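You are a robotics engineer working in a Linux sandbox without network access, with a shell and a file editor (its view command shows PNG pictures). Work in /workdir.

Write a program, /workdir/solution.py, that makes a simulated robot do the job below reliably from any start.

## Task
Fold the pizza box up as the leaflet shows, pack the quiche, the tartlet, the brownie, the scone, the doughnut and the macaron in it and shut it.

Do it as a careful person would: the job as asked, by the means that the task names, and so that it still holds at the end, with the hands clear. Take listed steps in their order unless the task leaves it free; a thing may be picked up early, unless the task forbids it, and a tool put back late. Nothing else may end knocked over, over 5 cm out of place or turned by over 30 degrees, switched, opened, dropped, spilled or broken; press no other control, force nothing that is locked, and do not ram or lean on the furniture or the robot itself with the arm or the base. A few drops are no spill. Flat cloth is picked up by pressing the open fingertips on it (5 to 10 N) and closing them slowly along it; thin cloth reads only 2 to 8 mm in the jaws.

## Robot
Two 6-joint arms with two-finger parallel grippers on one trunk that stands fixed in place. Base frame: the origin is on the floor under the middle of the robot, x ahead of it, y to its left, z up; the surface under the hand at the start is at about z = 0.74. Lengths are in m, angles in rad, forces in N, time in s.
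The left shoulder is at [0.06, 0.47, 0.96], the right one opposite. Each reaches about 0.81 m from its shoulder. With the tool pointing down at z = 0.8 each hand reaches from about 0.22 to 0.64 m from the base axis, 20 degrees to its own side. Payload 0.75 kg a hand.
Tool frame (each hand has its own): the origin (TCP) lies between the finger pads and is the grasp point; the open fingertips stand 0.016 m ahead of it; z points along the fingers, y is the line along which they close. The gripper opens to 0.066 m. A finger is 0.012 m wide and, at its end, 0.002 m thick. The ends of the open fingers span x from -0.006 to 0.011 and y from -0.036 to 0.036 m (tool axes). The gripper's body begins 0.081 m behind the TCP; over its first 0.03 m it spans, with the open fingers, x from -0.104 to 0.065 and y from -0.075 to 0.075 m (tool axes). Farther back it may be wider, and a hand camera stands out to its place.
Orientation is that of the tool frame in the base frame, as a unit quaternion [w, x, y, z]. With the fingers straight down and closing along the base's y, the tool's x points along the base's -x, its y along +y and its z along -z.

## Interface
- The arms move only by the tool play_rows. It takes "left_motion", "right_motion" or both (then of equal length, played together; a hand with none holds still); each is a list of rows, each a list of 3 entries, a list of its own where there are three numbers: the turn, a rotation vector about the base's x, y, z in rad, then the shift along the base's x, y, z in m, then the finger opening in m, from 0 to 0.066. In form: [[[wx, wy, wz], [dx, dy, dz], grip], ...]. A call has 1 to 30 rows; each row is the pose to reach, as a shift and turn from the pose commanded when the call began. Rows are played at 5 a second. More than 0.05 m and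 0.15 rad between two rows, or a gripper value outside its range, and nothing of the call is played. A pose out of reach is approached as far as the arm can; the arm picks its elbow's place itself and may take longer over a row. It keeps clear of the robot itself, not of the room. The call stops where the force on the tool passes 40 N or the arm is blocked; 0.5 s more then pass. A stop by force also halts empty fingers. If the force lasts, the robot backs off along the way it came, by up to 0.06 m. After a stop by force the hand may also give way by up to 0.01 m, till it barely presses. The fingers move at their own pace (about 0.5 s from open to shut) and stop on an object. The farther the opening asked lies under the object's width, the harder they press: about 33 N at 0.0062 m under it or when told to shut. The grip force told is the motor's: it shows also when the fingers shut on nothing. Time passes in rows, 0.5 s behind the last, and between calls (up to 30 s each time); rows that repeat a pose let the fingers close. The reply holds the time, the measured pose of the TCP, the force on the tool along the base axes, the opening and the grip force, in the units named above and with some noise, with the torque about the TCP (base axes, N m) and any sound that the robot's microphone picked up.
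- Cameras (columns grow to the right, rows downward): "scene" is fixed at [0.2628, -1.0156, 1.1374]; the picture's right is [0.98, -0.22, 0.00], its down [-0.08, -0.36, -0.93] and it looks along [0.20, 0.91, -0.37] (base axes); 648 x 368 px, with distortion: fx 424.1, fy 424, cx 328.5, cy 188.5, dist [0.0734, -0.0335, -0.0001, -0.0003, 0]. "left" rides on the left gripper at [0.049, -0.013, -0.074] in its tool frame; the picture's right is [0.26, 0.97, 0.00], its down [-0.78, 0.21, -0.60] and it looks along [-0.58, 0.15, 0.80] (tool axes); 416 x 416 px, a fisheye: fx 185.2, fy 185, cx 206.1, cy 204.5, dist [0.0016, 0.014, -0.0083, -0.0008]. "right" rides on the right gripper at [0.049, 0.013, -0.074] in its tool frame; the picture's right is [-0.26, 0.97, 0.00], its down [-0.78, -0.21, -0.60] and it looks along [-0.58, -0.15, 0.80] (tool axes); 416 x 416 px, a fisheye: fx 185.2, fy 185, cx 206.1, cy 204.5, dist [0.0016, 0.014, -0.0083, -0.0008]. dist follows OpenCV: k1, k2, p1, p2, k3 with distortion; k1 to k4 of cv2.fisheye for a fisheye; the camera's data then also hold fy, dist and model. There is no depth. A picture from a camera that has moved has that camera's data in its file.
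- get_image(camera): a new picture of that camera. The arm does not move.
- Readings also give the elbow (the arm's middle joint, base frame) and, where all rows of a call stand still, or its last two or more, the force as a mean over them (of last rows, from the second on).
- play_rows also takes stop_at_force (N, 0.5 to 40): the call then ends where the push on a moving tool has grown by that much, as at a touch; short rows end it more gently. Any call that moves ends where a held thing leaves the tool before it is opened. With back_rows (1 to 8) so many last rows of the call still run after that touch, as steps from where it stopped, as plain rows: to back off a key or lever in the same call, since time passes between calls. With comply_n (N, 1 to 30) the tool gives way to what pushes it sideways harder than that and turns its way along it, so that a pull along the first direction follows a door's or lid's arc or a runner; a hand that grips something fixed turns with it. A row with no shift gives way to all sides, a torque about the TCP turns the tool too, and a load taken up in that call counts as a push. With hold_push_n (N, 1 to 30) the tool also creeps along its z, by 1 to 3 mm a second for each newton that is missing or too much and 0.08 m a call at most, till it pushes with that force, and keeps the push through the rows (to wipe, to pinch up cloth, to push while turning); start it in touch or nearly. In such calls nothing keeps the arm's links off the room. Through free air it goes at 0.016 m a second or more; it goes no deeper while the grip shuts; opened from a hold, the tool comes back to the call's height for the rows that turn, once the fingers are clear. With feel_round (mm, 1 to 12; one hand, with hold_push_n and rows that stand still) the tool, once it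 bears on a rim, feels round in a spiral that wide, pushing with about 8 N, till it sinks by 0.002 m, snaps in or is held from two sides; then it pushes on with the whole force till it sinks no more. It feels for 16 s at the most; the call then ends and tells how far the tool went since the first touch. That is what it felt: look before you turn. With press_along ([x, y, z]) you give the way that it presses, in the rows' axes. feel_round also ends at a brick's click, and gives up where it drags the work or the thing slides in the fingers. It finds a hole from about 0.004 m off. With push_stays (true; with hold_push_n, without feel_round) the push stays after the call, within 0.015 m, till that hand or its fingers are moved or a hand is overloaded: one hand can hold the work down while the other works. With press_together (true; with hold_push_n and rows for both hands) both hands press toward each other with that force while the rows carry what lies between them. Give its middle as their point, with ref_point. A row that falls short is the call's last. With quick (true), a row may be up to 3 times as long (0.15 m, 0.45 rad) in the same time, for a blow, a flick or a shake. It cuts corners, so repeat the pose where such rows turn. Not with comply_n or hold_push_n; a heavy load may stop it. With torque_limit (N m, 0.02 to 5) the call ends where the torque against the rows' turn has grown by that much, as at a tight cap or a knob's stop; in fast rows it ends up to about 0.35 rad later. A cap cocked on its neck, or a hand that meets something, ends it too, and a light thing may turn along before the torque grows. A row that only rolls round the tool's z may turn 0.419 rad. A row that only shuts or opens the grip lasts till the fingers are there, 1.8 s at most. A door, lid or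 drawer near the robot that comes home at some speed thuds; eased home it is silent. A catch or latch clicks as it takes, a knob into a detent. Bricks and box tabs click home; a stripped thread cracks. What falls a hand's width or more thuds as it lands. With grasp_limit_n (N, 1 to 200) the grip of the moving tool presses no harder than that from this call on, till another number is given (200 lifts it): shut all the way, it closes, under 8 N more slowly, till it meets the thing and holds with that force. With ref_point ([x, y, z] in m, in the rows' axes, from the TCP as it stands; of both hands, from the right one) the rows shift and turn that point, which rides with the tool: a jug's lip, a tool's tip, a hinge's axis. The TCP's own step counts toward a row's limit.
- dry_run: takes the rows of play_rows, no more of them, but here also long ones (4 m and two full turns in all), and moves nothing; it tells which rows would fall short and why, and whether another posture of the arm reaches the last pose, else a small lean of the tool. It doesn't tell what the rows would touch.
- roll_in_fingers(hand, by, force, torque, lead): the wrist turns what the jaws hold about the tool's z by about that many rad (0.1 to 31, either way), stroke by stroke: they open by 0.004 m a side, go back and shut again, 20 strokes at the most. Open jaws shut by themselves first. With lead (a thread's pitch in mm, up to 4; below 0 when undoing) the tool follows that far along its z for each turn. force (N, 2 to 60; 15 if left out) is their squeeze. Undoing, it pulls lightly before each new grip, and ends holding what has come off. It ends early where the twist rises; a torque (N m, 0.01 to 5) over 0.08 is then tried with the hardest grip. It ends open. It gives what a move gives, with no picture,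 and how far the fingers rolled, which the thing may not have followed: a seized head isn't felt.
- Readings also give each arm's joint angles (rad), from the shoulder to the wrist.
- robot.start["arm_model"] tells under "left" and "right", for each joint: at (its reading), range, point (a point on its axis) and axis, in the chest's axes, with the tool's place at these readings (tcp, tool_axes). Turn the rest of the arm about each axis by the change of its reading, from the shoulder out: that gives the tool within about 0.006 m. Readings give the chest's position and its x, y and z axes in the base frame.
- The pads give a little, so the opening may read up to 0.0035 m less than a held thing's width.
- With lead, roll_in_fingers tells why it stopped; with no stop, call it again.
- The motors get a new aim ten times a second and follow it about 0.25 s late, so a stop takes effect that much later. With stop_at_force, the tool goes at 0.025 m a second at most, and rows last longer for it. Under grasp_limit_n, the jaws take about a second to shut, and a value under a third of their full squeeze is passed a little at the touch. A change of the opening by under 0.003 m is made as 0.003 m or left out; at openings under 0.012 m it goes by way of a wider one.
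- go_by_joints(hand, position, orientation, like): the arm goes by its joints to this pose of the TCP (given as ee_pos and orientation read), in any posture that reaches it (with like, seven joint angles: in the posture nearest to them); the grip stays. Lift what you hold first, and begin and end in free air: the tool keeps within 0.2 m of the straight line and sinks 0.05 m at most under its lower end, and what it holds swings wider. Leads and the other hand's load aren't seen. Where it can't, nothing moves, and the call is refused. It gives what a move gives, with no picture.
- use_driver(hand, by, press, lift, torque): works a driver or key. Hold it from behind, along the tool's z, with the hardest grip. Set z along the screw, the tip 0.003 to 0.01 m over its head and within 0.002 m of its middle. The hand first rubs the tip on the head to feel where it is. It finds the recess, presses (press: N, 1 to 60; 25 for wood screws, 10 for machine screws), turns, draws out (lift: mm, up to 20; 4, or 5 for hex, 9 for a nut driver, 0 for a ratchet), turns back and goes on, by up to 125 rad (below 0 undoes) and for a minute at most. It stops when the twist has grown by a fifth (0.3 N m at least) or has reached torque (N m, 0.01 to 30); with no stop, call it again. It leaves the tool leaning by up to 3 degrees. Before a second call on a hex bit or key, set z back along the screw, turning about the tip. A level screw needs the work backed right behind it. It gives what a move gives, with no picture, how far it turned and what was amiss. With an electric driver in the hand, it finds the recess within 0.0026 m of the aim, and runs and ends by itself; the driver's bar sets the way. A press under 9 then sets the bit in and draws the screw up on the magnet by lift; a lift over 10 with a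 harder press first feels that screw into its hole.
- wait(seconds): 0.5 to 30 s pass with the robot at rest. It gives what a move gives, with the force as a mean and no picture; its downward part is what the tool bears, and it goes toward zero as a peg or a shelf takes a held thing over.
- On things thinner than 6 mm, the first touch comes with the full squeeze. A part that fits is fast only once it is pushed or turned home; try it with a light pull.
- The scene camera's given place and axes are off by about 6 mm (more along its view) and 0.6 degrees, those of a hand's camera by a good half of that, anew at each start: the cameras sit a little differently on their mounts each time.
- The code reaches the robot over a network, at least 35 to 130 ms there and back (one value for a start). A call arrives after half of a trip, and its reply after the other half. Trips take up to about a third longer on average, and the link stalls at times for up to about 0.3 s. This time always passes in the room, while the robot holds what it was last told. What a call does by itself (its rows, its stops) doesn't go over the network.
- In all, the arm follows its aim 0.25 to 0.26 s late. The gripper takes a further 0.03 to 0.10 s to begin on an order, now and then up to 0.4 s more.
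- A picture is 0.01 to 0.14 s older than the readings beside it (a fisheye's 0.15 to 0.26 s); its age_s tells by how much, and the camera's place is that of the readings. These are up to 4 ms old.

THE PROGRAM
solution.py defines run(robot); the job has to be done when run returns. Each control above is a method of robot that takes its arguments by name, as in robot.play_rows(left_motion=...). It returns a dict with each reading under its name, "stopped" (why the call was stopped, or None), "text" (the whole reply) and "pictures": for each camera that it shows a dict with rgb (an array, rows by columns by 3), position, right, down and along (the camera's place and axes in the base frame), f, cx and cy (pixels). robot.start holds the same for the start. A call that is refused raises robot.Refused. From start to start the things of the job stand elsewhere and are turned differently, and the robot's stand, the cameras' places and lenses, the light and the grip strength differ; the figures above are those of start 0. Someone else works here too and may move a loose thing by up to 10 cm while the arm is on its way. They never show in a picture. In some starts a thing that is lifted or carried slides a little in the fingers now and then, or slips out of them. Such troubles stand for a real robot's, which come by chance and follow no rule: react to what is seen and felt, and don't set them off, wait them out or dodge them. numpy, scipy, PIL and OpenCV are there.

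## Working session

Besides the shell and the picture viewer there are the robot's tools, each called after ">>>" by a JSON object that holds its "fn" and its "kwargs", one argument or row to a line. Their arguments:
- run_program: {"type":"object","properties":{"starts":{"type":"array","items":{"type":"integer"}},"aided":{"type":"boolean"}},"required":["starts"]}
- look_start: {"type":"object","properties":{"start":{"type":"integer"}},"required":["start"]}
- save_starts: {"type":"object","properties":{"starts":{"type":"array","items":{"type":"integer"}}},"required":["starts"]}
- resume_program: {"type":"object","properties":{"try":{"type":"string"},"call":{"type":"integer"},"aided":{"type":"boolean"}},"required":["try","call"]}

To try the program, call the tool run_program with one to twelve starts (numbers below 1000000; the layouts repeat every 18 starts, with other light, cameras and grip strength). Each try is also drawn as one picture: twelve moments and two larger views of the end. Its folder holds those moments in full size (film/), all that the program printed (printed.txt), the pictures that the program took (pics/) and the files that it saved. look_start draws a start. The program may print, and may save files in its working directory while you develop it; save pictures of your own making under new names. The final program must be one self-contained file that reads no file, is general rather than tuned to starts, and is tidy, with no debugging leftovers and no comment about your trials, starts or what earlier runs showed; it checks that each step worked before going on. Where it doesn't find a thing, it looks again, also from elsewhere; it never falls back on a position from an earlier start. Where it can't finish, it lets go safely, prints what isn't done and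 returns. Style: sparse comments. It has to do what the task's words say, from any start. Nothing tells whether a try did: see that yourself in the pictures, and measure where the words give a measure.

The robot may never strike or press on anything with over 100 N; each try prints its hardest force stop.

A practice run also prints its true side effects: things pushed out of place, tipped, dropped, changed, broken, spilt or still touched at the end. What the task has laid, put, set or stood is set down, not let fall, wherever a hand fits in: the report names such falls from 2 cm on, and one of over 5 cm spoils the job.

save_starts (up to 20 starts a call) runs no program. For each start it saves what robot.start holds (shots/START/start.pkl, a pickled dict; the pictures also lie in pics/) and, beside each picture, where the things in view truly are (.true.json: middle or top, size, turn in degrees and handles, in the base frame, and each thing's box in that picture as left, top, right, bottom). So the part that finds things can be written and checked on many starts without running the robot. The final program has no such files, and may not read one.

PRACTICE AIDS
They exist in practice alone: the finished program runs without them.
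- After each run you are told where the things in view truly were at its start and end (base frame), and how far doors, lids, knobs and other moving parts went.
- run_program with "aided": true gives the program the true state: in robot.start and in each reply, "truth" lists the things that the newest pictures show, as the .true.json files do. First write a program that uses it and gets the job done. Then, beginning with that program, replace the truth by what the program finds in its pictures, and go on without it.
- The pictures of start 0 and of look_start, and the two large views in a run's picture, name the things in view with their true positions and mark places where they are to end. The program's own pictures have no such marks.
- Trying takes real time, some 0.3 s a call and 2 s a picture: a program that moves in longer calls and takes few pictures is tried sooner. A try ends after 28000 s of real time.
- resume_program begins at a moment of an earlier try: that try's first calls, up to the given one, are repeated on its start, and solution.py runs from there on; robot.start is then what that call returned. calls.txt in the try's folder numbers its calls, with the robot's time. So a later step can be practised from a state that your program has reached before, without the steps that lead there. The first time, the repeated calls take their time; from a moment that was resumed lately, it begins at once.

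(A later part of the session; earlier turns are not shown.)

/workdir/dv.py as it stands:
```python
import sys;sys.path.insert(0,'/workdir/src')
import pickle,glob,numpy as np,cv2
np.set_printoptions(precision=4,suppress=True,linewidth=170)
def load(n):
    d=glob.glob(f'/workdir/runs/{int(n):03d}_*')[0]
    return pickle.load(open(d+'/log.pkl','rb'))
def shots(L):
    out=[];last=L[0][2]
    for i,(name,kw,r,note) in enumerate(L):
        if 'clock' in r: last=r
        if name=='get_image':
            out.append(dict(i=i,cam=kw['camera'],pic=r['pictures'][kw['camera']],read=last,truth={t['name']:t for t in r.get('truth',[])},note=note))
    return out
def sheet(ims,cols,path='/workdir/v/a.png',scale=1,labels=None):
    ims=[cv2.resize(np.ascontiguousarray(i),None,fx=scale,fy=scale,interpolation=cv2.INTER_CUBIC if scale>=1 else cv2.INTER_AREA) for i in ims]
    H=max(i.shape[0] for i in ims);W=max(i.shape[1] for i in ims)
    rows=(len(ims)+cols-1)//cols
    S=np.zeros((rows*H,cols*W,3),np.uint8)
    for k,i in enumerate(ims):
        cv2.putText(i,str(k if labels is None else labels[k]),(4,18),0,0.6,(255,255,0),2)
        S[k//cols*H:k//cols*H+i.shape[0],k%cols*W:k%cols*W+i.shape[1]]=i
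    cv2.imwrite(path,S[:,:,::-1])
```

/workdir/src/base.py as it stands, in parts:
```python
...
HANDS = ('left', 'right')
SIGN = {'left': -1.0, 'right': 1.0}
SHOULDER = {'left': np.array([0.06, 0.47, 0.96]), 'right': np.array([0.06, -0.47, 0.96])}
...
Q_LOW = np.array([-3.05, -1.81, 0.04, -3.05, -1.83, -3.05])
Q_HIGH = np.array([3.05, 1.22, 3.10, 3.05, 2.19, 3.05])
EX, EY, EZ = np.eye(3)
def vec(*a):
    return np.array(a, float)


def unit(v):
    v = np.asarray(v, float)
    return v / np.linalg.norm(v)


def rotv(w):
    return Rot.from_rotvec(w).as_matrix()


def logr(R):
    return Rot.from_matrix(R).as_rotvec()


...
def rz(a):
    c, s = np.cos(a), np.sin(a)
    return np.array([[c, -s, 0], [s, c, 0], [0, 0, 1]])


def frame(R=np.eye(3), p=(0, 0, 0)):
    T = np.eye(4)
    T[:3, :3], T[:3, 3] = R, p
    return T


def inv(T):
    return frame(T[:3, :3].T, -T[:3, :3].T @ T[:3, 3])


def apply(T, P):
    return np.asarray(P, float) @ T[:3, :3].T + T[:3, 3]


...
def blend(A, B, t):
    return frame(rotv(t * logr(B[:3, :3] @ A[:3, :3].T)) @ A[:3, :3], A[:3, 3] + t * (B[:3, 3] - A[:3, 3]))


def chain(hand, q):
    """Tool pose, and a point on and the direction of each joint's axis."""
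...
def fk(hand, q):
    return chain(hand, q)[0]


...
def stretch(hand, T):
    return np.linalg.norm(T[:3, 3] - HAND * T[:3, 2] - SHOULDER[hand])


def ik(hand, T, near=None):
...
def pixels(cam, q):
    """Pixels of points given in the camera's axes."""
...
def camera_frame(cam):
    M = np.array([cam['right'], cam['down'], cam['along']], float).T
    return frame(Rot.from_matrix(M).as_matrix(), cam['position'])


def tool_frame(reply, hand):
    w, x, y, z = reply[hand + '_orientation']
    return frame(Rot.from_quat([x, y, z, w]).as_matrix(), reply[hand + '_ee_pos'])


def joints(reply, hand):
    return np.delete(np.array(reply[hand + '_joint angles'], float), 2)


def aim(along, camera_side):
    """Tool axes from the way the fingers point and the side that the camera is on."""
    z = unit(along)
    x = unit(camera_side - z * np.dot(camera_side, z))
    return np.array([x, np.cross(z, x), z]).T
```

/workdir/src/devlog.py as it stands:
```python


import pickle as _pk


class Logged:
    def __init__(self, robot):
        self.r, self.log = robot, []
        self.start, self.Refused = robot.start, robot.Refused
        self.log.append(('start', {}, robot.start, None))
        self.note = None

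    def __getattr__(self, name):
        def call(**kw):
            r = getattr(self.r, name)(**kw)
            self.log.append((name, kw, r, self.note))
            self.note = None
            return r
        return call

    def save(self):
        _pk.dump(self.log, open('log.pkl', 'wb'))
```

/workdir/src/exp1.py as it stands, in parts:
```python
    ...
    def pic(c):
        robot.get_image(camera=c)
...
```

View /workdir/v/a.png

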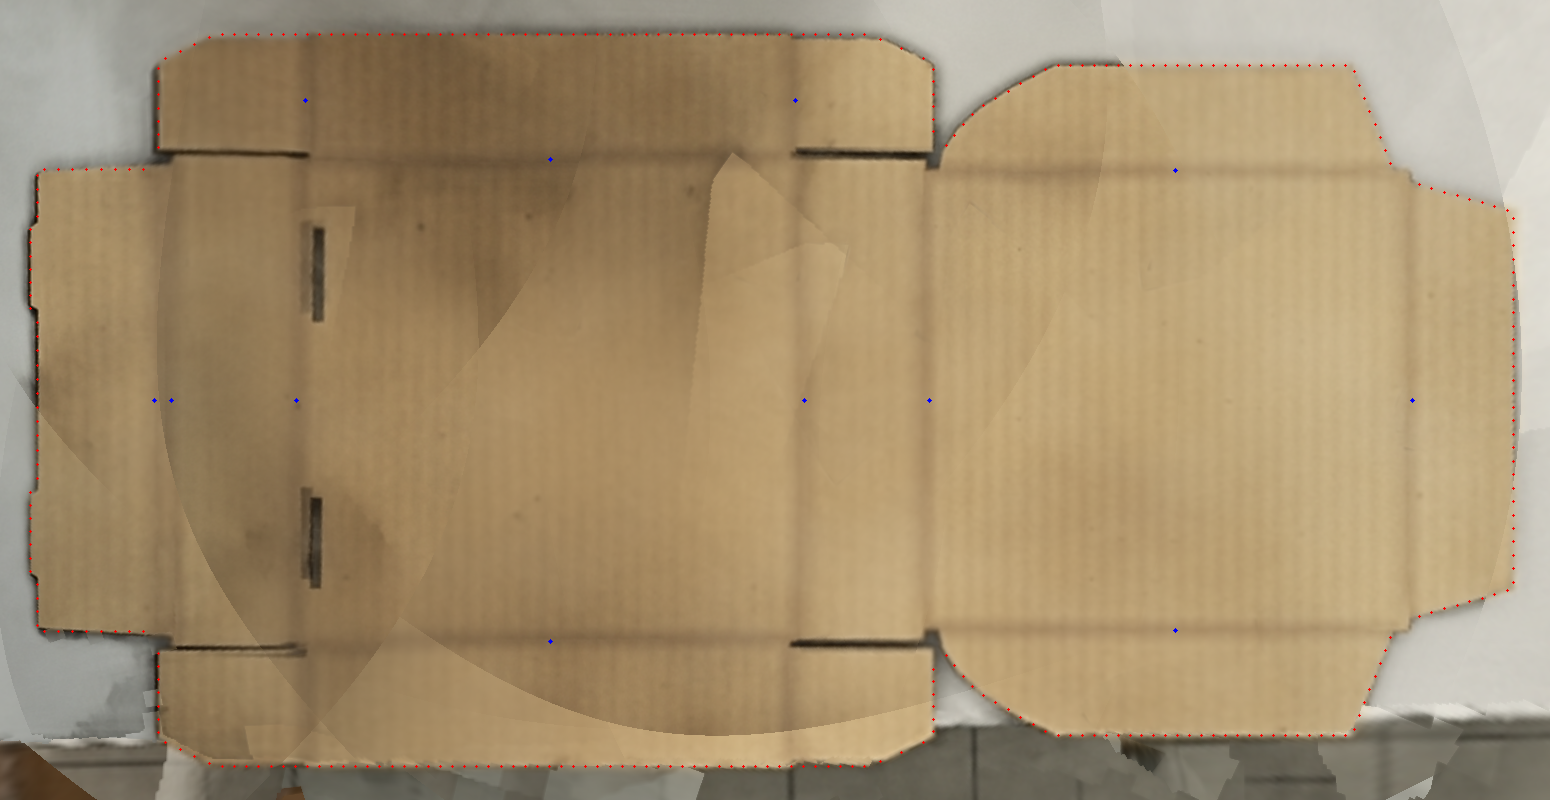

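```bash
cd /workdir; cat > an1.py <<'E'
from dv import *
from base import *
L=load(4)
prev={h:joints(L[0][2],h) for h in HANDS}
n=0
for name,kw,r,note in L[1:]:
    if name!='play_rows': continue
    h,T=note;q=joints(r,h);qc=ik(h,T,q);d=qc-prev[h];prev[h]=qc
    n+=1
    if n<26 or 35<n<44 or n>60: print(h[0],np.round(q,2),'err mrad',((qc-q)*1e3).round(0),'dir',np.sign(np.round(d,3)),np.round(r[h+'_wrist_force'],0))
E
python3 an1.py
```

```text
r [0.84 0.35 1.65 0.   1.15 0.83] err mrad [-1. -2. -5. -5.  4.  2.] dir [-1. -1.  1.  0. -1. -1.] [ 3.  2. -1.]
r [0.69 0.58 1.32 0.01 1.24 0.68] err mrad [  1.  21. -34. -10.  15.   5.] dir [-1.  1. -1.  0.  1. -1.] [-3. -3.  1.]
r [0.38 0.45 1.6  0.13 1.38 0.35] err mrad [  7.  -8.  -2. -15.  -2.   5.] dir [-1. -1.  1.  1.  1. -1.] [ 3.  1. -1.]
r [0.04 0.4  1.78 0.04 1.27 0.03] err mrad [  8.  -1.   1. -24. -17.  11.] dir [-1. -1.  1. -1. -1. -1.] [ 4.  0. -1.]
r [ 0.06  0.25  1.99  0.01  0.96 -1.52] err mrad [ -3. -20.  33. -14. -65.  10.] dir [ 1. -1.  1. -1. -1. -1.] [ 3.  1. -0.]
r [ 0.43  0.33  1.84  0.02  1.   -1.16] err mrad [ 12.  -1.  16. -23. -55.  27.] dir [ 1.  1. -1.  0.  1.  1.] [-3. -1.  0.]
r [ 0.79  0.69  1.24  0.03  1.25 -0.8 ] err mrad [ 12.  -7.  14. -26. -44.  24.] dir [ 1.  1. -1.  0.  1.  1.] [-2. -3.  1.]
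r [ 0.83  0.69  1.44  0.12  0.7  -0.85] err mrad [ 16.  -5.  28. -37. -55.  38.] dir [ 1.  1.  1.  1. -1. -1.] [1. 1. 1.]
r [ 0.62  0.86  1.15  0.12  0.78 -1.07] err mrad [  9.  -3.   6. -32. -47.  31.] dir [-1.  1. -1.  1.  1. -1.] [-3. -3.  0.]
r [ 0.33  0.8   1.25  0.02  1.15 -1.24] err mrad [  4. -32.  26. -17. -51.   7.] dir [-1. -1.  1. -1.  1. -1.] [ 4.  1. -1.]
r [ 0.33  0.79  1.25 -0.01  1.16 -2.33] err mrad [  2. -30.  28.   7. -59. -10.] dir [ 0.  0.  0.  0.  0. -1.] [-0. -0. -1.]
r [ 0.56  0.78  1.3  -0.2   0.9  -1.99] err mrad [ -2. -31.  38. -11. -75.  15.] dir [ 1. -1.  1. -1. -1.  1.] [ 0.  2. -1.]
r [ 0.65  0.45  1.68  0.02  1.06 -0.93] err mrad [ 17. -20.  21. -23. -43.  27.] dir [ 1. -1.  1.  1.  1.  1.] [ 3.  2. -0.]
r [ 0.96  0.33  2.2  -1.05  0.49  1.87] err mrad [  9.  31.  -9. -13.  13.  26.] dir [ 1. -1.  1. -1. -1.  1.] [1. 0. 1.]
r [ 0.54  0.16  2.14 -0.01  0.86  1.33] err mrad [-13.  12. -20.  10.  -1. -14.] dir [-1. -1. -1.  1.  1. -1.] [ 0. -0. -3.]
r [ 0.2   0.22  2.02 -0.01  0.9   1.48] err mrad [-12.  32. -24.  12.  -2. -11.] dir [-1.  1. -1.  0.  1.  1.] [-3. -0. -1.]
r [0.52 0.06 2.05 0.02 1.03 0.52] err mrad [ 13.  10.  -3. -16.  -6.  10.] dir [ 1. -1.  1.  0.  1. -1.] [ 2.  2. -1.]
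l [0.85 0.36 1.62 0.14 1.   0.78] err mrad [ 1. 12. -3. 10.  5.  1.] dir [ 1.  1.  1.  1. -1.  1.] [ 1. -1.  2.]
l [0.95 0.62 1.35 0.21 0.94 0.42] err mrad [  5.  13. -31.  -2.  11.  -5.] dir [ 1.  1. -1.  1. -1. -1.] [-2.  3. -0.]
l [ 0.86  0.71  1.22  0.25  0.89 -0.86] err mrad [  4.  -2. -10. -25. -15.  16.] dir [-1.  1. -1.  1. -1. -1.] [-3.  3.  1.]
l [ 0.94  0.87  1.15  0.31  0.53 -0.95] err mrad [ 11.  -5.  -3. -44. -27.  44.] dir [ 1.  1. -1.  1. -1. -1.] [-2.  3.  1.]
l [ 0.79  0.85  1.25  0.18  0.44 -1.04] err mrad [ 11. -35.  18. -68. -34.  65.] dir [-1. -1.  1. -1. -1. -1.] [ 3. -4. -1.]
l [ 1.01  0.8   1.29  0.13  0.79 -0.66] err mrad [  8. -23. -11. -30.  -4.  39.] dir [ 1. -1.  1. -1.  1.  1.] [ 0. -1. -1.]
l [ 0.94  0.57  1.31  0.09  1.21 -0.66] err mrad [  5. -25.   4. -24. -10.  10.] dir [-1. -1.  1. -1.  1. -1.] [ 1. -1. -1.]
l [ 0.84  0.47  1.68  0.71  0.67 -1.23] err mrad [  5. -27.  13. -17. -29.  12.] dir [-1. -1.  1.  1. -1. -1.] [ 2. -3. -1.]
r [ 0.64  0.62  1.66  0.03  0.9  -0.96] err mrad [  7.   7.   4. -28. -47.  29.] dir [ 0.  1.  0.  0. -1.  0.] [-2. -2.  2.]
r [ 0.64  0.62  1.66  0.03  0.89 -0.96] err mrad [  7.   6.   6. -28. -46.  29.] dir [ 0.  1.  0.  0. -1.  0.] [-2. -1.  0.]
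r [ 0.64  0.63  1.66  0.03  0.89 -0.96] err mrad [  7.   6.   7. -28. -47.  29.] dir [ 0.  1.  0.  0. -1.  0.] [-2. -1.  0.]
r [ 0.64  0.64  1.66  0.03  0.88 -0.96] err mrad [  7.   5.   7. -28. -47.  29.] dir [ 0.  1.  0.  0. -1.  0.] [-2. -1.  1.]
r [ 0.64  0.64  1.66  0.03  0.88 -0.96] err mrad [  7.   5.   7. -28. -48.  29.] dir [ 0.  1.  0.  0. -1.  0.] [-2. -2.  1.]
r [ 0.64  0.65  1.66  0.03  0.87 -0.96] err mrad [  7.   7.   7. -28. -48.  29.] dir [ 0.  1.  0.  0. -1.  0.] [-2. -1. -0.]
r [ 0.64  0.66  1.66  0.03  0.86 -0.96] err mrad [  7.   7.   9. -28. -48.  29.] dir [ 0.  1.  0.  0. -1.  0.] [-2. -2.  1.]
r [ 0.64  0.66  1.66  0.03  0.86 -0.96] err mrad [  7.  11.   8. -28. -49.  29.] dir [ 0.  1.  0.  0. -1.  0.] [-3. -1.  4.]
r [ 0.64  0.66  1.65  0.03  0.88 -0.96] err mrad [  7. -18.  12. -28. -44.  28.] dir [ 0. -1.  0.  0.  1.  0.] [ 2.  2. -1.]
r [ 0.64  0.66  1.65  0.03  0.88 -0.96] err mrad [  7. -20.  12. -28. -42.  28.] dir [ 0. -1.  0.  0.  1.  0.] [ 2.  1. -1.]
r [ 0.64  0.65  1.65  0.03  0.89 -0.96] err mrad [  7. -19.  11. -28. -42.  28.] dir [ 0. -1.  0.  0.  1.  0.] [ 3.  1. -2.]
r [ 0.64  0.64  1.65  0.03  0.9  -0.96] err mrad [  7. -19.  11. -28. -42.  28.] dir [ 0. -1.  0.  0.  1.  0.] [ 1.  1. -2.]
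r [ 0.64  0.64  1.65  0.03  0.91 -0.96] err mrad [  7. -19.  11. -28. -44.  28.] dir [ 0. -1.  0.  0.  1.  0.] [ 1.  0. -2.]
r [ 0.64  0.63  1.65  0.03  0.91 -0.96] err mrad [  7. -20.  10. -28. -43.  28.] dir [ 0. -1. -1.  0.  1.  0.] [ 1.  1. -2.]
```

```bash
cd /workdir; cat > src/exp2.py <<'E'

def run(robot):
    robot = Logged(robot)
    try: job(robot)
    finally: robot.save()

def job(robot):
    cmd = {h: tool_frame(robot.start, h) for h in HANDS}
    rng = np.random.default_rng(1)
    def move(h, T, step=0.04, hold=0):
        A = cmd[h]; w = logr(T[:3,:3] @ A[:3,:3].T); d = T[:3,3]-A[:3,3]
        n = int(max(np.linalg.norm(w)/0.12, np.linalg.norm(d)/step))+1
        q = ik(h, A)
        for k in range(1, n+1):
            B = blend(A, T, k/n); q2 = ik(h, B, q)
            if stretch(h, B) > 0.595 or (q2 < Q_LOW+.1).any() or (q2 > Q_HIGH-.1).any() or q2[4] < 0.3: return False
            q = q2
        rows = [[(w*k/n).tolist(), (d*k/n).tolist(), 0.066] for k in range(1, n+1)]
        robot.note = (h, T.copy())
        r = robot.play_rows(**{h+'_motion': rows+[rows[-1]]*hold})
        cmd[h] = T.copy()
        bad = [v for k, v in r.items() if 'reach' in k]
        if bad or r['stopped']: print(h, T[:3,3], bad, r['stopped'])
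        return True
    def sync(h, T):
        x, y, z, w = Rot.from_matrix(T[:3,:3]).as_quat()
        robot.note = (h, T.copy())
        r = robot.go_by_joints(hand=h, position=T[:3,3].tolist(), orientation=[w,x,y,z], like=np.insert(ik(h,T),2,0).tolist())
        cmd[h] = T.copy(); print(h, T[:3,3], r[h+'_ee_pos'], r['text'][:60].replace('\n',' '))
    park = {h: frame(aim(-EZ,-EX),(0.33,-SIGN[h]*0.42,0.95)) for h in HANDS}
    for h in HANDS: sync(h, park[h])
    for h in HANDS:
        s = SIGN[h]; n = 0
        while n < 22:
            p = vec(rng.uniform(0.3,0.52), -s*rng.uniform(-0.12,0.12) if h=='left' else rng.uniform(-0.4,0.05), rng.uniform(0.82,0.92))
            out = unit((p-SHOULDER[h])*[1,1,0]); a = rng.uniform(-1.5,1.5)
            T = frame(aim(-EZ+out*rng.uniform(0,0.8)+rng.normal(size=3)*[.25,.25,0], rz(a)@-out), p)
            if not move(h, T): continue
            n += 1
            robot.get_image(camera=h)
            for k in range(3):
                q = ik(h, cmd[h]); dq = rng.choice([-1,1],6)*rng.uniform(0.04,0.07,6)
                T2 = fk(h, q+dq)
                if T2[2,3] > 0.80: move(h, T2)
        sync(h, park[h])
E
cat src/base.py src/devlog.py src/exp2.py > solution.py
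```

```text
(no output)
```

>>> {"fn": "run_program", "kwargs": {
  "starts": [0,7,13]
}}

```text
start 0: the program ran to its end; ended at 245 s after 217 calls; force stops 0; side effects: none; picture: runs/005_start0/film.png
truly, at the start (base frame, m): pizza box middle [0.435, -0.171, 0.741], turned 179.0 degrees; quiche middle [0.557, 0.168, 0.759], turned -24.0 degrees; pizza box inside top [0.435, -0.173, 0.743], turned 179.0 degrees; tartlet middle [0.632, 0.135, 0.759], turned -24.0 degrees; brownie middle [0.59, 0.243, 0.76], turned -24.0 degrees; scone middle [0.665, 0.21, 0.763], turned -24.0 degrees; doughnut middle [0.622, 0.318, 0.761], turned -24.0 degrees; macaron middle [0.697, 0.286, 0.761], turned -24.0 degrees; pizza box right front ear middle [0.316, -0.042, 0.741], turned to -0.0 degrees (shut 90.0, open 0.0); pizza box right side middle [0.313, -0.169, 0.741], turned to 0.0 degrees (shut 90.0, open 0.0); pizza box front wall middle [0.437, -0.045, 0.741], turned to -0.0 degrees (shut 90.0, open 0.0); pizza box wall top middle [0.438, -0.016, 0.741], turned to -0.0 degrees (shut 90.0, open 0.0); pizza box inner wall middle [0.438, 0.012, 0.741], turned to 0.0 degrees (shut 90.0, open 0.0); pastry board middle [0.627, 0.227, 0.745], turned -24.0 degrees; pizza box right back ear middle [0.311, -0.295, 0.741], turned to 0.0 degrees (shut 90.0, open 0.0); pizza box left front ear middle [0.559, -0.046, 0.741], turned to -0.0 degrees (shut 90.0, open 0.0)
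truly, at the end (base frame, m): pizza box middle [0.435, -0.171, 0.741], turned 179.0 degrees; quiche middle [0.557, 0.168, 0.759], turned -24.0 degrees; pizza box inside top [0.435, -0.173, 0.743], turned 179.0 degrees; tartlet middle [0.632, 0.135, 0.759], turned -24.0 degrees; brownie middle [0.59, 0.243, 0.76], turned -24.0 degrees; scone middle [0.665, 0.21, 0.763], turned -24.0 degrees; doughnut middle [0.622, 0.318, 0.761], turned -24.0 degrees; macaron middle [0.697, 0.286, 0.761], turned -24.0 degrees; pizza box right lid wing middle [0.318, -0.421, 0.741], turned to 0.0 degrees (shut 90.0, open 0.0); pizza box lid middle [0.43, -0.42, 0.741], turned to 0.0 degrees (shut 90.0, open 0.0); pizza box right back ear middle [0.311, -0.295, 0.741], turned to 0.0 degrees (shut 90.0, open 0.0); pizza box lid flap middle [0.428, -0.537, 0.741], turned to 0.0 degrees (shut 90.0, open 0.0); pizza box back wall middle [0.432, -0.298, 0.741], turned to -0.0 degrees (shut 90.0, open 0.0); pizza box left lid wing middle [0.542, -0.425, 0.741], turned to 0.0 degrees (shut 90.0, open 0.0); pizza box right side middle [0.313, -0.169, 0.741], turned to 0.0 degrees (shut 90.0, open 0.0); pizza box left back ear middle [0.554, -0.3, 0.741], turned to 0.0 degrees (shut 90.0, open 0.0)
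truly, parts that move: pizza box right front ear turns from 90 (shut) to 0 (open) degrees: -0 at the start, -0 to -0 on the way, -0 at the end; pizza box right side turns from 90 (shut) to 0 (open) degrees: 0 at the start, 0 to 0 on the way, 0 at the end; pizza box front wall turns from 90 (shut) to 0 (open) degrees: -0 at the start, -0 to -0 on the way, -0 at the end; pizza box wall top turns from 90 (shut) to 0 (open) degrees: -0 at the start, -0 to -0 on the way, -0 at the end; pizza box inner wall turns from 90 (shut) to 0 (open) degrees: 0 at the start, 0 to 0 on the way, 0 at the end; pizza box right back ear turns from 90 (shut) to 0 (open) degrees: 0 at the start, 0 to 0 on the way, 0 at the end; pizza box left front ear turns from 90 (shut) to 0 (open) degrees: -0 at the start, -0 to -0 on the way, -0 at the end; pizza box back wall turns from 90 (shut) to 0 (open) degrees: -0 at the start, -0 to -0 on the way, -0 at the end
left [0.33 0.42 0.95] [0.3293, 0.4186, 0.9461] clock: 1.5 left_ee_pos: [0.3293, 0.4186, 0.9461] left_orient
right [ 0.33 -0.42  0.95] [0.3298, -0.4191, 0.9452] clock: 3.5 left_ee_pos: [0.3288, 0.4187, 0.9453] left_orient
left [0.33 0.42 0.95] [0.3297, 0.4181, 0.9452] clock: 123.9 left_ee_pos: [0.3297, 0.4181, 0.9452] left_orie
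right [ 0.33 -0.42  0.95] [0.3303, -0.418, 0.9449] clock: 244.8 left_ee_pos: [0.3271, 0.4206, 0.9455] left_orie

start 7: the program ran to its end; ended at 267 s after 217 calls; force stops 0; side effects: none; picture: runs/005_start7/film.png
truly, at the start (base frame, m): pizza box middle [0.384, -0.092, 0.741], turned -148.0 degrees; quiche middle [0.606, 0.345, 0.759], turned 154.0 degrees; pizza box inside top [0.385, -0.094, 0.743], turned -148.0 degrees; tartlet middle [0.532, 0.381, 0.759], turned 154.0 degrees; brownie middle [0.569, 0.272, 0.76], turned 154.0 degrees; scone middle [0.496, 0.308, 0.763], turned 154.0 degrees; doughnut middle [0.533, 0.198, 0.761], turned 154.0 degrees; macaron middle [0.459, 0.234, 0.761], turned 154.0 degrees; pastry board middle [0.533, 0.29, 0.745], turned 154.0 degrees; pizza box front wall middle [0.318, 0.016, 0.741], turned to -0.0 degrees (shut 90.0, open 0.0); pizza box right front ear middle [0.214, -0.047, 0.741], turned to -0.0 degrees (shut 90.0, open 0.0); pizza box wall top middle [0.303, 0.04, 0.741], turned to -0.0 degrees (shut 90.0, open 0.0); pizza box inner wall middle [0.288, 0.064, 0.741], turned to 0.0 degrees (shut 90.0, open 0.0); pizza box right side middle [0.28, -0.156, 0.741], turned to 0.0 degrees (shut 90.0, open 0.0); pizza box left front ear middle [0.421, 0.08, 0.741], turned to -0.0 degrees (shut 90.0, open 0.0); pizza box left side middle [0.488, -0.029, 0.741], turned to 0.0 degrees (shut 90.0, open 0.0)
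truly, at the end (base frame, m): pizza box middle [0.384, -0.092, 0.741], turned -148.0 degrees; quiche middle [0.606, 0.345, 0.759], turned 154.0 degrees; pizza box inside top [0.385, -0.094, 0.743], turned -148.0 degrees; tartlet middle [0.532, 0.381, 0.759], turned 154.0 degrees; brownie middle [0.569, 0.272, 0.76], turned 154.0 degrees; scone middle [0.496, 0.308, 0.763], turned 154.0 degrees; doughnut middle [0.533, 0.198, 0.761], turned 154.0 degrees; macaron middle [0.459, 0.234, 0.761], turned 154.0 degrees; pizza box right lid wing middle [0.42, -0.365, 0.741], turned to 0.0 degrees (shut 90.0, open 0.0); pizza box right back ear middle [0.346, -0.263, 0.741], turned to 0.0 degrees (shut 90.0, open 0.0); pizza box lid middle [0.514, -0.304, 0.741], turned to 0.0 degrees (shut 90.0, open 0.0); pastry board middle [0.533, 0.29, 0.745], turned 154.0 degrees; pizza box lid flap middle [0.575, -0.403, 0.741], turned to 0.0 degrees (shut 90.0, open 0.0); pizza box back wall middle [0.45, -0.2, 0.741], turned to -0.0 degrees (shut 90.0, open 0.0); pizza box right side middle [0.28, -0.156, 0.741], turned to 0.0 degrees (shut 90.0, open 0.0); pizza box left lid wing middle [0.611, -0.248, 0.741], turned to 0.0 degrees (shut 90.0, open 0.0)
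truly, parts that move: pizza box front wall turns from 90 (shut) to 0 (open) degrees: -0 at the start, -0 to -0 on the way, -0 at the end; pizza box right front ear turns from 90 (shut) to 0 (open) degrees: -0 at the start, -0 to -0 on the way, -0 at the end; pizza box wall top turns from 90 (shut) to 0 (open) degrees: -0 at the start, -0 to -0 on the way, -0 at the end; pizza box inner wall turns from 90 (shut) to 0 (open) degrees: 0 at the start, 0 to 0 on the way, 0 at the end; pizza box right side turns from 90 (shut) to 0 (open) degrees: 0 at the start, 0 to 0 on the way, 0 at the end; pizza box left front ear turns from 90 (shut) to 0 (open) degrees: -0 at the start, -0 to -0 on the way, -0 at the end; pizza box left side turns from 90 (shut) to 0 (open) degrees: 0 at the start, 0 to 0 on the way, 0 at the end; pizza box right lid wing turns from 90 (shut) to 0 (open) degrees: 0 at the start, 0 to 0 on the way, 0 at the end
left [0.33 0.42 0.95] [0.3293, 0.4175, 0.9449] clock: 1.2 left_ee_pos: [0.3293, 0.4175, 0.9449] left_orient
right [ 0.33 -0.42  0.95] [0.3295, -0.419, 0.9455] clock: 3.6 left_ee_pos: [0.3285, 0.4183, 0.9448] left_orient
left [0.33 0.42 0.95] [0.3292, 0.4187, 0.9446] clock: 135.4 left_ee_pos: [0.3292, 0.4187, 0.9446] left_orie
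right [ 0.33 -0.42  0.95] [0.33, -0.4179, 0.9451] clock: 266.5 left_ee_pos: [0.3275, 0.4204, 0.9455] left_orie

start 13: the program ran to its end; ended at 252 s after 217 calls; force stops 0; side effects: none; picture: runs/005_start13/film.png
truly, at the start (base frame, m): pizza box middle [0.407, -0.22, 0.741], turned -172.0 degrees; quiche middle [0.401, 0.252, 0.759], turned -91.0 degrees; pizza box inside top [0.407, -0.221, 0.743], turned -172.0 degrees; tartlet middle [0.399, 0.17, 0.759], turned -91.0 degrees; brownie middle [0.483, 0.25, 0.76], turned -91.0 degrees; scone middle [0.481, 0.168, 0.763], turned -91.0 degrees; doughnut middle [0.565, 0.248, 0.761], turned -91.0 degrees; macaron middle [0.563, 0.166, 0.761], turned -91.0 degrees; pastry board middle [0.482, 0.209, 0.745], turned -91.0 degrees; pizza box right front ear middle [0.269, -0.11, 0.741], turned to -0.0 degrees (shut 90.0, open 0.0); pizza box inner wall middle [0.382, -0.038, 0.741], turned to 0.0 degrees (shut 90.0, open 0.0); pizza box wall top middle [0.386, -0.066, 0.741], turned to -0.0 degrees (shut 90.0, open 0.0); pizza box front wall middle [0.39, -0.094, 0.741], turned to -0.0 degrees (shut 90.0, open 0.0); pizza box right side middle [0.287, -0.237, 0.741], turned to 0.0 degrees (shut 90.0, open 0.0); pizza box left front ear middle [0.51, -0.077, 0.741], turned to -0.0 degrees (shut 90.0, open 0.0); pizza box left side middle [0.528, -0.203, 0.741], turned to 0.0 degrees (shut 90.0, open 0.0)
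truly, at the end (base frame, m): pizza box middle [0.407, -0.22, 0.741], turned -172.0 degrees; quiche middle [0.401, 0.252, 0.759], turned -91.0 degrees; pizza box inside top [0.407, -0.221, 0.743], turned -172.0 degrees; tartlet middle [0.399, 0.17, 0.759], turned -91.0 degrees; brownie middle [0.483, 0.25, 0.76], turned -91.0 degrees; scone middle [0.481, 0.168, 0.763], turned -91.0 degrees; doughnut middle [0.565, 0.248, 0.761], turned -91.0 degrees; macaron middle [0.563, 0.166, 0.761], turned -91.0 degrees; pizza box right back ear middle [0.304, -0.362, 0.741], turned to 0.0 degrees (shut 90.0, open 0.0); pizza box right lid wing middle [0.331, -0.485, 0.741], turned to 0.0 degrees (shut 90.0, open 0.0); pizza box back wall middle [0.425, -0.345, 0.741], turned to -0.0 degrees (shut 90.0, open 0.0); pizza box lid middle [0.442, -0.466, 0.741], turned to 0.0 degrees (shut 90.0, open 0.0); pizza box right side middle [0.287, -0.237, 0.741], turned to 0.0 degrees (shut 90.0, open 0.0); pizza box lid flap middle [0.458, -0.581, 0.741], turned to 0.0 degrees (shut 90.0, open 0.0); pizza box left lid wing middle [0.553, -0.453, 0.741], turned to 0.0 degrees (shut 90.0, open 0.0); pizza box left back ear middle [0.545, -0.328, 0.741], turned to 0.0 degrees (shut 90.0, open 0.0)
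truly, parts that move: pizza box right front ear turns from 90 (shut) to 0 (open) degrees: -0 at the start, -0 to -0 on the way, -0 at the end; pizza box inner wall turns from 90 (shut) to 0 (open) degrees: 0 at the start, 0 to 0 on the way, 0 at the end; pizza box wall top turns from 90 (shut) to 0 (open) degrees: -0 at the start, -0 to -0 on the way, -0 at the end; pizza box front wall turns from 90 (shut) to 0 (open) degrees: -0 at the start, -0 to -0 on the way, -0 at the end; pizza box right side turns from 90 (shut) to 0 (open) degrees: 0 at the start, 0 to 0 on the way, 0 at the end; pizza box left front ear turns from 90 (shut) to 0 (open) degrees: -0 at the start, -0 to -0 on the way, -0 at the end; pizza box left side turns from 90 (shut) to 0 (open) degrees: 0 at the start, 0 to 0 on the way, 0 at the end; pizza box right back ear turns from 90 (shut) to 0 (open) degrees: 0 at the start, 0 to 0 on the way, 0 at the end
left [0.33 0.42 0.95] [0.3295, 0.4181, 0.945] clock: 1.6 left_ee_pos: [0.3295, 0.4181, 0.945] left_orienta
right [ 0.33 -0.42  0.95] [0.3293, -0.4184, 0.9455] clock: 3.7 left_ee_pos: [0.3287, 0.4184, 0.9452] left_orient
left [0.33 0.42 0.95] [0.3293, 0.4181, 0.9447] clock: 128.9 left_ee_pos: [0.3293, 0.4181, 0.9447] left_orie
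right [ 0.33 -0.42  0.95] [0.3302, -0.4183, 0.9454] clock: 251.8 left_ee_pos: [0.3274, 0.4205, 0.9454] left_orie
```

```bash
cd /workdir; sed -i "s|    d=glob.glob(f'/workdir/runs/{int(n):03d}_\*')\[0\]|    d=glob.glob(f'/workdir/runs/{int(n):03d}_start{\"*\" if st is None else st}')[0]|; s|def load(n):|def load(n,st=None):|" dv.py; cat > an1.py <<'E'
from dv import *
from base import *
def grav(h,q):
    T,P,A=chain(h,q);g=-EZ
    # lever terms: elbow, wrist, hand, hand's side
    pts=[P[2],P[3],T[:3,3]-0.1*T[:3,2]]
    t=lambda j,p:np.dot(np.cross(p-P[j],g),A[j])
    return np.array([[t(j,pts[0])*(j<2),t(j,pts[1])*(j<3),t(j,pts[2]),np.dot(np.cross(T[:3,0],g),A[j])] for j in range(6)])
for st in (0,7,13):
  L=load(5,st)
  for hh in HANDS:
    X=[];Y=[];G=[];prev=None;DQ=[]
    for name,kw,r,note in L[1:]:
        if name=='get_image' or note[0]!=hh: continue
        h,T=note;q=joints(r,h);qc=ik(h,T,q)
        if name=='play_rows' and len(kw[h+'_motion'])<=3 and np.abs(qc-prev).min()>0.035:
            X.append(np.sign(qc-prev));Y.append(qc-q);G.append(grav(h,q))
        prev=qc
    X,Y,G=map(np.array,(X,Y,G))
    print(st,hh,len(X))
    for j in range(6):
        A=np.c_[X[:,j],np.ones(len(X)),G[:,j,2],G[:,j,3]]
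        c=np.linalg.lstsq(np.vstack([A,1e-2*np.eye(4)]),np.r_[Y[:,j],np.zeros(4)],rcond=None)[0]
        print('   j',j,'fric,bias,grav,side',(c*1e3).round(1),'rms',(np.std(A@c-Y[:,j])*1e3).round(1), 'raw',(np.std(Y[:,j])*1e3).round(1))
E
python3 an1.py
```

```text
0 left 63
   j 0 fric,bias,grav,side [1.9 0.3 0.  0. ] rms 1.9 raw 2.7
   j 1 fric,bias,grav,side [ 14.3   2.5 -48.6   1.4] rms 2.4 raw 14.9
   j 2 fric,bias,grav,side [ 9.9 -9.4  4.5 -1.4] rms 4.2 raw 10.6
   j 3 fric,bias,grav,side [  4.2   0.4 -62.9   2.2] rms 3.3 raw 5.7
   j 4 fric,bias,grav,side [  3.3  -0.5 -57.1   1.9] rms 3.8 raw 5.3
   j 5 fric,bias,grav,side [ 5.4  0.9 -0.  -2.4] rms 4.1 raw 6.7
0 right 63
   j 0 fric,bias,grav,side [3.6 0.6 0.  0. ] rms 2.4 raw 4.3
   j 1 fric,bias,grav,side [ 12.2   0.6 -45.3   0.1] rms 3.2 raw 12.5
   j 2 fric,bias,grav,side [  9.6  -1.1 -38.7  -4.9] rms 3.8 raw 10.7
   j 3 fric,bias,grav,side [  3.3   0.9 -87.7   1.7] rms 4.8 raw 5.9
   j 4 fric,bias,grav,side [  3.2   1.7 -62.9   3.3] rms 3.1 raw 5.1
   j 5 fric,bias,grav,side [ 4.1  0.4  0.  -0.5] rms 5.6 raw 6.9
7 left 63
   j 0 fric,bias,grav,side [3.  0.7 0.  0. ] rms 2.8 raw 4.1
   j 1 fric,bias,grav,side [ 13.5   8.1 -61.3  -0.2] rms 5.3 raw 15.2
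   j 2 fric,bias,grav,side [  8.5   2.1 -20.2   3.3] rms 8.2 raw 11.8
   j 3 fric,bias,grav,side [   4.5    0.9 -122.6    1. ] rms 3.0 raw 6.0
   j 4 fric,bias,grav,side [ 3.2 -4.6 -6.5 -1.4] rms 4.9 raw 5.9
   j 5 fric,bias,grav,side [ 5.8  1.4 -0.   0.7] rms 4.1 raw 7.0
7 right 63
   j 0 fric,bias,grav,side [ 4.  -1.6  0.   0. ] rms 4.6 raw 6.0
   j 1 fric,bias,grav,side [ 12.5  -0.4 -45.7  -2.1] rms 4.9 raw 13.4
   j 2 fric,bias,grav,side [  8.9  13.6 -67.2   6. ] rms 6.8 raw 12.2
   j 3 fric,bias,grav,side [  2.7   2.4 -78.8   1.7] rms 4.9 raw 5.7
   j 4 fric,bias,grav,side [  3.7  -0.5 -10.4  -0.7] rms 5.3 raw 6.5
   j 5 fric,bias,grav,side [ 6.1 -2.8  0.  -1.6] rms 6.7 raw 8.9
13 left 63
   j 0 fric,bias,grav,side [3.  0.6 0.  0. ] rms 2.4 raw 3.9
   j 1 fric,bias,grav,side [ 13.7   0.9 -45.    1.1] rms 4.3 raw 14.7
   j 2 fric,bias,grav,side [  7.6 -14.3  14.5  -2.8] rms 7.0 raw 10.2
   j 3 fric,bias,grav,side [  3.8   0.4 -97.5   0.9] rms 3.8 raw 5.8
   j 4 fric,bias,grav,side [   3.2    5.  -140.1    5.7] rms 4.7 raw 6.6
   j 5 fric,bias,grav,side [ 5.9  1.8 -0.   4. ] rms 4.5 raw 7.4
13 right 63
   j 0 fric,bias,grav,side [3.7 0.2 0.  0. ] rms 2.8 raw 4.6
   j 1 fric,bias,grav,side [ 12.1  -1.3 -44.5  -1.5] rms 3.4 raw 12.5
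   j 2 fric,bias,grav,side [  7.4   3.3 -41.7  -1.5] rms 4.4 raw 9.1
   j 3 fric,bias,grav,side [   4.5    0.4 -133.6    3.3] rms 5.0 raw 7.0
   j 4 fric,bias,grav,side [  2.8   1.9 -46.8   3.4] rms 4.2 raw 5.4
   j 5 fric,bias,grav,side [ 4.8  0.7 -0.  -1.3] rms 6.8 raw 8.2
```

```bash
cd /workdir; cat > fit1.py <<'E'
from dv import *
from base import *
from scipy.optimize import least_squares
from scipy.ndimage import map_coordinates, gaussian_filter1d
import json
PAR={'so': 0.1465, 'fe': 0.1568, 'fc1': 0.1336, 'fc2': 0.1354, 'ei': 0.0985, 'be': -0.1532, 'bc1': -0.128, 'bc2': 0.1351, 'iw': 0.0925, 'iw2':0.094,'ie': 0.2052, 'te': 0.2081, 't0': 0.036, 't1': 0.070, 'wo': 0.134, 'w0': -0.1565, 'w1': -0.2007, 'w2': -0.3204, 'w3': -0.3372, 'f0': 0.087, 'f1': 0.0754, 'fend': -0.3853, 's0': 0.035, 's1': 0.071, 'sv0': 0.0925, 'sv1': 0.0975, 'wm': 0.1164, 'wv': -0.1706,
 'sl':0.098,'sl2':0.098,'bo':0.145,'cf':0.1005,'cb':-0.1005,'cs':0.0965,'cw':0.092,'cl':-0.1515,'cp':-0.345,'ce':0.098}
def segs(p):
    half=[((0,p['ie']),(p['t0']-.002,p['ie'])),((p['t0']+.002,p['te']),(p['t1']-.002,p['te'])),((p['t1']+.002,p['ie']),(p['iw'],p['ie'])),((p['iw'],p['ie']),(p['iw2'],0.160)),
      ((p['ei'],p['fe']),(p['fc2'],p['fe'])),((p['fc2'],p['fe']),(p['so'],p['fc1'])),((p['so'],p['fc1']),(p['so'],-0.098)),((p['bo'],-0.098),(p['bo'],p['bc1'])),((p['bo'],p['bc1']),(p['bc2'],p['be'])),((p['bc2'],p['be']),(0.105,p['be'])),
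      ((0.1,p['w0']),(p['wm'],p['wv'])),((p['wm'],p['wv']),(p['wo'],p['w1'])),((p['wo'],p['w1']),(p['wo'],p['w2'])),((p['wo'],p['w2']),(0.092,p['w3'])),((p['f0'],-0.345),(p['f1'],p['fend'])),((p['f1'],p['fend']),(0,p['fend'])),
      ((p['s0'],p['sv0']),(p['s1'],p['sv0'])),((p['s1'],p['sv0']),(p['s1'],p['sv1'])),((p['s1'],p['sv1']),(p['s0'],p['sv1'])),((p['s0'],p['sv1']),(p['s0'],p['sv0']))]
    lines=[((p['sl'],0.103),(p['sl'],0.148)),((p['sl2'],-0.103),(p['sl2'],-0.148)),((p['cs'],-0.09),(p['cs'],0.09)),((p['cw'],-0.33),(p['cw'],-0.16)),((0,p['cb']),(0.09,p['cb'])),((0,p['cl']),(0.085,p['cl'])),((0,p['cp']),(0.08,p['cp'])),((0,p['cf']),(0.03,p['cf'])),((0.103,p['ce']),(0.14,p['ce'])),((0.103,-p['ce']),(0.14,-p['ce']))]
    m=lambda H:H+[((-b[0],b[1]),(-a[0],a[1])) for a,b in H]
    return np.array(m(half)+m(lines)),2*len(half)
S0,NO=segs(PAR)
IDX=[(k,t) for k,s in enumerate(S0) for n in [max(1,int(np.linalg.norm(s[1]-s[0])/0.005))] for t in (np.arange(n)+0.5)/n]
K=np.array([k for k,t in IDX]);TT=np.array([t for k,t in IDX])[:,None];LINE=K>=NO
def samples(p):
    s=segs(p)[0][K];P=s[:,0]+TT*(s[:,1]-s[:,0]);d=s[:,1]-s[:,0];d/=np.linalg.norm(d,axis=1)[:,None]
    z=np.full((len(P),1),0.0015)
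    return np.c_[P,z],np.c_[d,0*z]
def feat(pic):
    f=pic['rgb'].astype(np.float32)
    c=cv2.GaussianBlur(f[...,0]-f[...,2],(0,0),0.7)
    dark=((f.max(2)<95)&(np.abs(f[...,0]-f[...,2])<18)).astype(np.uint8)
    dark=cv2.dilate(cv2.morphologyEx(dark,cv2.MORPH_OPEN,np.ones((5,5))),np.ones((7,7)))
    return c,dark,cv2.GaussianBlur(f[...,0]+f[...,1],(0,0),0.7)
def match(pic,F,Tcb,p,rad):
    P,D=samples(p);q=apply(Tcb,P);uv=pixels(pic,q);t=pixels(pic,apply(Tcb,P+D*1e-3))-uv
    sc=np.linalg.norm(t,axis=1)[:,None]+1e-9;t/=sc
    n=np.c_[-t[:,1],t[:,0]]
    out=pixels(pic,apply(Tcb,P+np.cross(EZ,D)*1e-3))-uv
    n*=np.sign((n*out).sum(1))[:,None];k=np.abs((n*out).sum(1))
    s=np.arange(-rad-4,rad+4.1,0.5)
    X=uv[:,None,None]+s[None,:,None,None]*n[:,None,None]+(t*sc*1.6)[:,None,None]*np.array([-1,0,1])[None,None,:,None]
    v=map_coordinates(F[0],[X[...,1],X[...,0]],order=1).mean(2);g=(v[:,:-2]-v[:,2:])[:,7:-7]
    l=map_coordinates(F[2],[X[...,1],X[...,0]],order=1).mean(2);l=gaussian_filter1d(l,1.5,axis=1)
    g2=(np.minimum(l[:,:-16],l[:,16:])-l[:,8:-8])*0.3+((l[:,:-16]+l[:,16:])/2-l[:,8:-8])*0.7
    g=np.where(LINE[:,None],g2,g);s=s[8:-8]
    j=g[:,1:-1].argmax(1)+1;i=np.arange(len(j));a,b,c=g[i,j-1],g[i,j],g[i,j+1]
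    off=s[j]+0.5*np.clip(0.5*(a-c)/np.minimum(a-2*b+c,-1e-6),-1,1)
    hit=uv+off[:,None]*n
    ok=(b>8)&(map_coordinates(F[1],[hit[:,1],hit[:,0]],order=0,cval=1)==0)&(np.hypot(*(hit-207).T)<190)&(~LINE|(rad<6))&(k>0.25)&(b>=a)&(b>=c)
    return ok,hit,n
def dT(x): return frame(rotv(x[:3]),x[3:6])
def fitpose(pic,F,Tcb,p,rads=(20,14,8,5,3,3)):
    for rad in rads:
        ok,hit,n=match(pic,F,Tcb,p,rad);P=samples(p)[0][ok]
        f=lambda x:np.r_[((pixels(pic,apply(dT(x)@Tcb,P))-hit[ok])*n[ok]).sum(1),x[:3]*10,x[3:]*100]
        r=least_squares(f,np.zeros(6),loss='cauchy',f_scale=max(rad/5,0.4));Tcb=dT(r.x)@Tcb
    return Tcb,ok.sum(),np.median(np.abs(r.fun)),r.jac.T@r.jac
if __name__=='__main__':
  p=dict(PAR);ALL={}
  for st,b in ((0,(-1.1,0.4348,-0.1712)),(7,(31.6,0.384,-0.092)),(13,(8,0.407,-0.22))):
    S=shots(load(5,st));Tb=frame(rz(np.radians(b[0])),(b[1],b[2],0.7415))
    for s in S:
        s['F']=feat(s['pic']);s['r']=fitpose(s['pic'],s['F'],inv(camera_frame(s['pic']))@Tb,p);s['Tb']=Tb;s['st']=st
    ALL[st]=S
  S=[s for v in ALL.values() for s in v if s['r'][1]>150 and s['r'][2]<0.4];print(len(S))
  free=[k for k in p if k not in('cs','cp','cb','t0','t1','ei')]
  for it in range(5):
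        M=[match(s['pic'],s['F'],s['r'][0],p,4) for s in S]
        def f(x):
            pp=dict(p);pp.update(zip(free,x));P=samples(pp)[0]
            return np.concatenate([((pixels(s['pic'],apply(s['r'][0],P))-m[1])*m[2]).sum(1)[m[0]] for s,m in zip(S,M)]+[(x-[PAR[k] for k in free])*300])
        p.update(zip(free,least_squares(f,[p[k] for k in free],loss='cauchy',f_scale=0.5).x))
        for s in S: s['r']=fitpose(s['pic'],s['F'],s['r'][0],p,(3,))
  print({k:round(float(v),4) for k,v in p.items()})
  pickle.dump((p,[{k:v for k,v in s.items() if k!='F'} for s in S]),open('fit1.pkl','wb'))
E
python3 fit1.py
cat > an2.py <<'E'
from dv import *
from base import *
from scipy.optimize import least_squares
p,S=pickle.load(open('fit1.pkl','rb'))
def lever(h,q):
    T,P,A=chain(h,q);g=-EZ
    t=lambda j,p:np.dot(np.cross(p-P[j],g),A[j])
    c=T[:3,3]-0.11*T[:3,2]-0.01*T[:3,0]
    return np.array([t(j,c)*0.8+(j<3)*0.5*t(j,(P[2]+P[3])/2)+(j<2)*0.8*t(j,P[2]*0.7+P[1]*.3) for j in range(6)])
for st in (0,7,13):
  for h in HANDS:
    D=[s for s in S if s['st']==st and s['cam']==h];Tb=D[0]['Tb']
    M0=inv(tool_frame(D[0]['read'],h))@camera_frame(D[0]['pic'])
    Q=[joints(s['read'],h) for s in D];G=[lever(h,q) for q in Q]
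    for mode in (0,1,2):
        def err(x):
            out=[]
            for s,q,g in zip(D,Q,G):
                C=camera_frame(s['pic']);Tr=C@inv(M0)
                dq=x[:6]+(mode>0)*x[12:18]*g+(mode>1)*x[18:24]*np.tanh(g/0.01)
                Tt=fk(h,q+dq)@inv(fk(h,q))@Tr
                Cp=Tt@M0@frame(rotv(x[6:9]),x[9:12])
                E=(inv(Cp)@Tb@frame(rz(x[24]),(x[25],x[26],0)))@inv(s['r'][0])
                tip=apply(inv(M0),[0,0,0.016])
                out.append((np.r_[logr(E[:3,:3]),E[:3,3]],apply(E,tip)-tip))
            return out
        def f(x):
            return np.concatenate([np.r_[e[:3]/0.004,t/0.001] for e,t in err(x)]+[x[:6]/0.05,x[6:9]/0.006,x[9:12]/0.003,x[12:18]/0.2,x[18:24]/0.02,x[24:]/[0.005,.0005,.0005]])
        r=least_squares(f,np.zeros(27),loss='soft_l1');e=err(r.x)
        print(st,h,len(D),mode,'rot mrad',(np.median(np.abs([a[:3] for a,b in e]))*1e3).round(1),'tip mm',np.percentile(np.linalg.norm([b for a,b in e],axis=1)*1e3,[50,90]).round(1),(r.x[:12+6*mode]*1e3).round(0).astype(int).tolist())
E
python3 an2.py
```

```text
113
{'so': 0.1461, 'fe': 0.1575, 'fc1': 0.1325, 'fc2': 0.1349, 'ei': 0.0985, 'be': -0.1551, 'bc1': -0.1351, 'bc2': 0.1344, 'iw': 0.0908, 'iw2': 0.0935, 'ie': 0.2058, 'te': 0.2087, 't0': 0.036, 't1': 0.07, 'wo': 0.1338, 'w0': -0.1587, 'w1': -0.2024, 'w2': -0.3217, 'w3': -0.3384, 'f0': 0.0874, 'f1': 0.075, 'fend': -0.3866, 's0': 0.0349, 's1': 0.0715, 'sv0': 0.092, 'sv1': 0.0973, 'wm': 0.1162, 'wv': -0.172, 'sl': 0.0989, 'sl2': 0.0984, 'bo': 0.1443, 'cf': 0.1015, 'cb': -0.1005, 'cs': 0.0965, 'cw': 0.0918, 'cl': -0.1513, 'cp': -0.345, 'ce': 0.0973}
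0 left 18 0 rot mrad 5.9 tip mm [2.5 6. ] [9, -6, 14, -3, -41, 28, -4, 4, 1, 2, 0, -4]
0 left 18 1 rot mrad 5.4 tip mm [2.2 5.2] [10, -4, -37, -4, -46, 29, -4, 3, 1, 3, -1, -2, 0, -14, 189, 81, 152, -114]
0 left 18 2 rot mrad 5.7 tip mm [2.2 5.3] [10, -1, -33, -3, -45, 29, -4, 4, 1, 3, -1, -2, 0, -17, 188, 338, 163, -13, 0, 0, -5, -5, -1, -17]
0 right 21 0 rot mrad 6.7 tip mm [4.3 9.3] [-21, -8, 4, 29, 42, -11, -10, 2, 2, -1, 0, 5]
0 right 21 1 rot mrad 5.5 tip mm [4.  8.4] [-20, -7, -16, 30, 40, -13, -11, 2, 2, -1, 0, 7, 0, -8, 76, 117, 216, -1307]
0 right 21 2 rot mrad 4.7 tip mm [3.9 7.9] [-17, -5, -13, 29, 35, -11, -11, 3, 2, -1, 1, 5, 0, -11, 101, 142, 2, -19, 0, -1, -2, -2, 4, -45]
7 left 20 0 rot mrad 1.7 tip mm [1.  1.6] [-9, 5, -4, 10, 12, -6, -6, -1, -1, -1, 3, -2]
7 left 20 1 rot mrad 1.6 tip mm [0.8 1.5] [-9, 2, -8, 10, 11, -5, -6, -1, -1, -1, 3, -2, 0, 1, 18, -3, -16, -64]
7 left 20 2 rot mrad 1.6 tip mm [0.8 1.5] [-9, 2, -7, 10, 11, -5, -6, -1, 0, -1, 3, -2, 0, 1, 18, 6, 15, -5, 0, 0, -1, 0, -1, -4]
7 right 22 0 rot mrad 2.7 tip mm [1.4 2.4] [-38, 2, -4, 73, 44, -52, -3, 5, 3, -2, -2, -1]
7 right 22 1 rot mrad 2.8 tip mm [1.2 2.4] [-38, -2, -9, 73, 43, -52, -2, 5, 3, -2, -2, -1, 0, 3, 21, -20, 66, -219]
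7 right 22 2 rot mrad 2.6 tip mm [1.2 2.2] [-38, -1, -7, 73, 41, -52, -2, 5, 3, -2, -2, -1, 0, 3, 24, 79, 68, -12, 0, 0, -1, -4, -1, -14]
13 left 16 0 rot mrad 2.0 tip mm [0.8 2.1] [-18, -4, 1, 69, -14, -26, -12, -1, 0, -2, 0, -1]
13 left 16 1 rot mrad 2.1 tip mm [0.9 1.9] [-17, -13, -1, 68, -16, -25, -11, -2, 0, -2, 0, 0, 0, 8, 15, -30, 36, -119]
13 left 16 2 rot mrad 1.9 tip mm [0.9 1.8] [-17, -12, 0, 67, -16, -24, -11, -2, -1, -2, 0, 0, 0, 8, 19, 99, 71, -10, 0, -2, 0, -3, -1, -12]
13 right 16 0 rot mrad 5.3 tip mm [2.4 5.7] [-9, -11, 14, 23, -8, 28, -6, 2, 2, 3, 3, -1]
13 right 16 1 rot mrad 4.5 tip mm [2.5 4.5] [-11, -19, -9, 25, -7, 28, -8, 1, 1, 4, 2, 0, 0, 6, 90, 230, 226, -180]
13 right 16 2 rot mrad 4.3 tip mm [2.6 4.7] [-9, -14, -10, 24, -12, 31, -7, 2, 1, 4, 3, -1, 0, 3, 110, 139, 258, -16, 0, -2, -2, -1, -3, -27]
```

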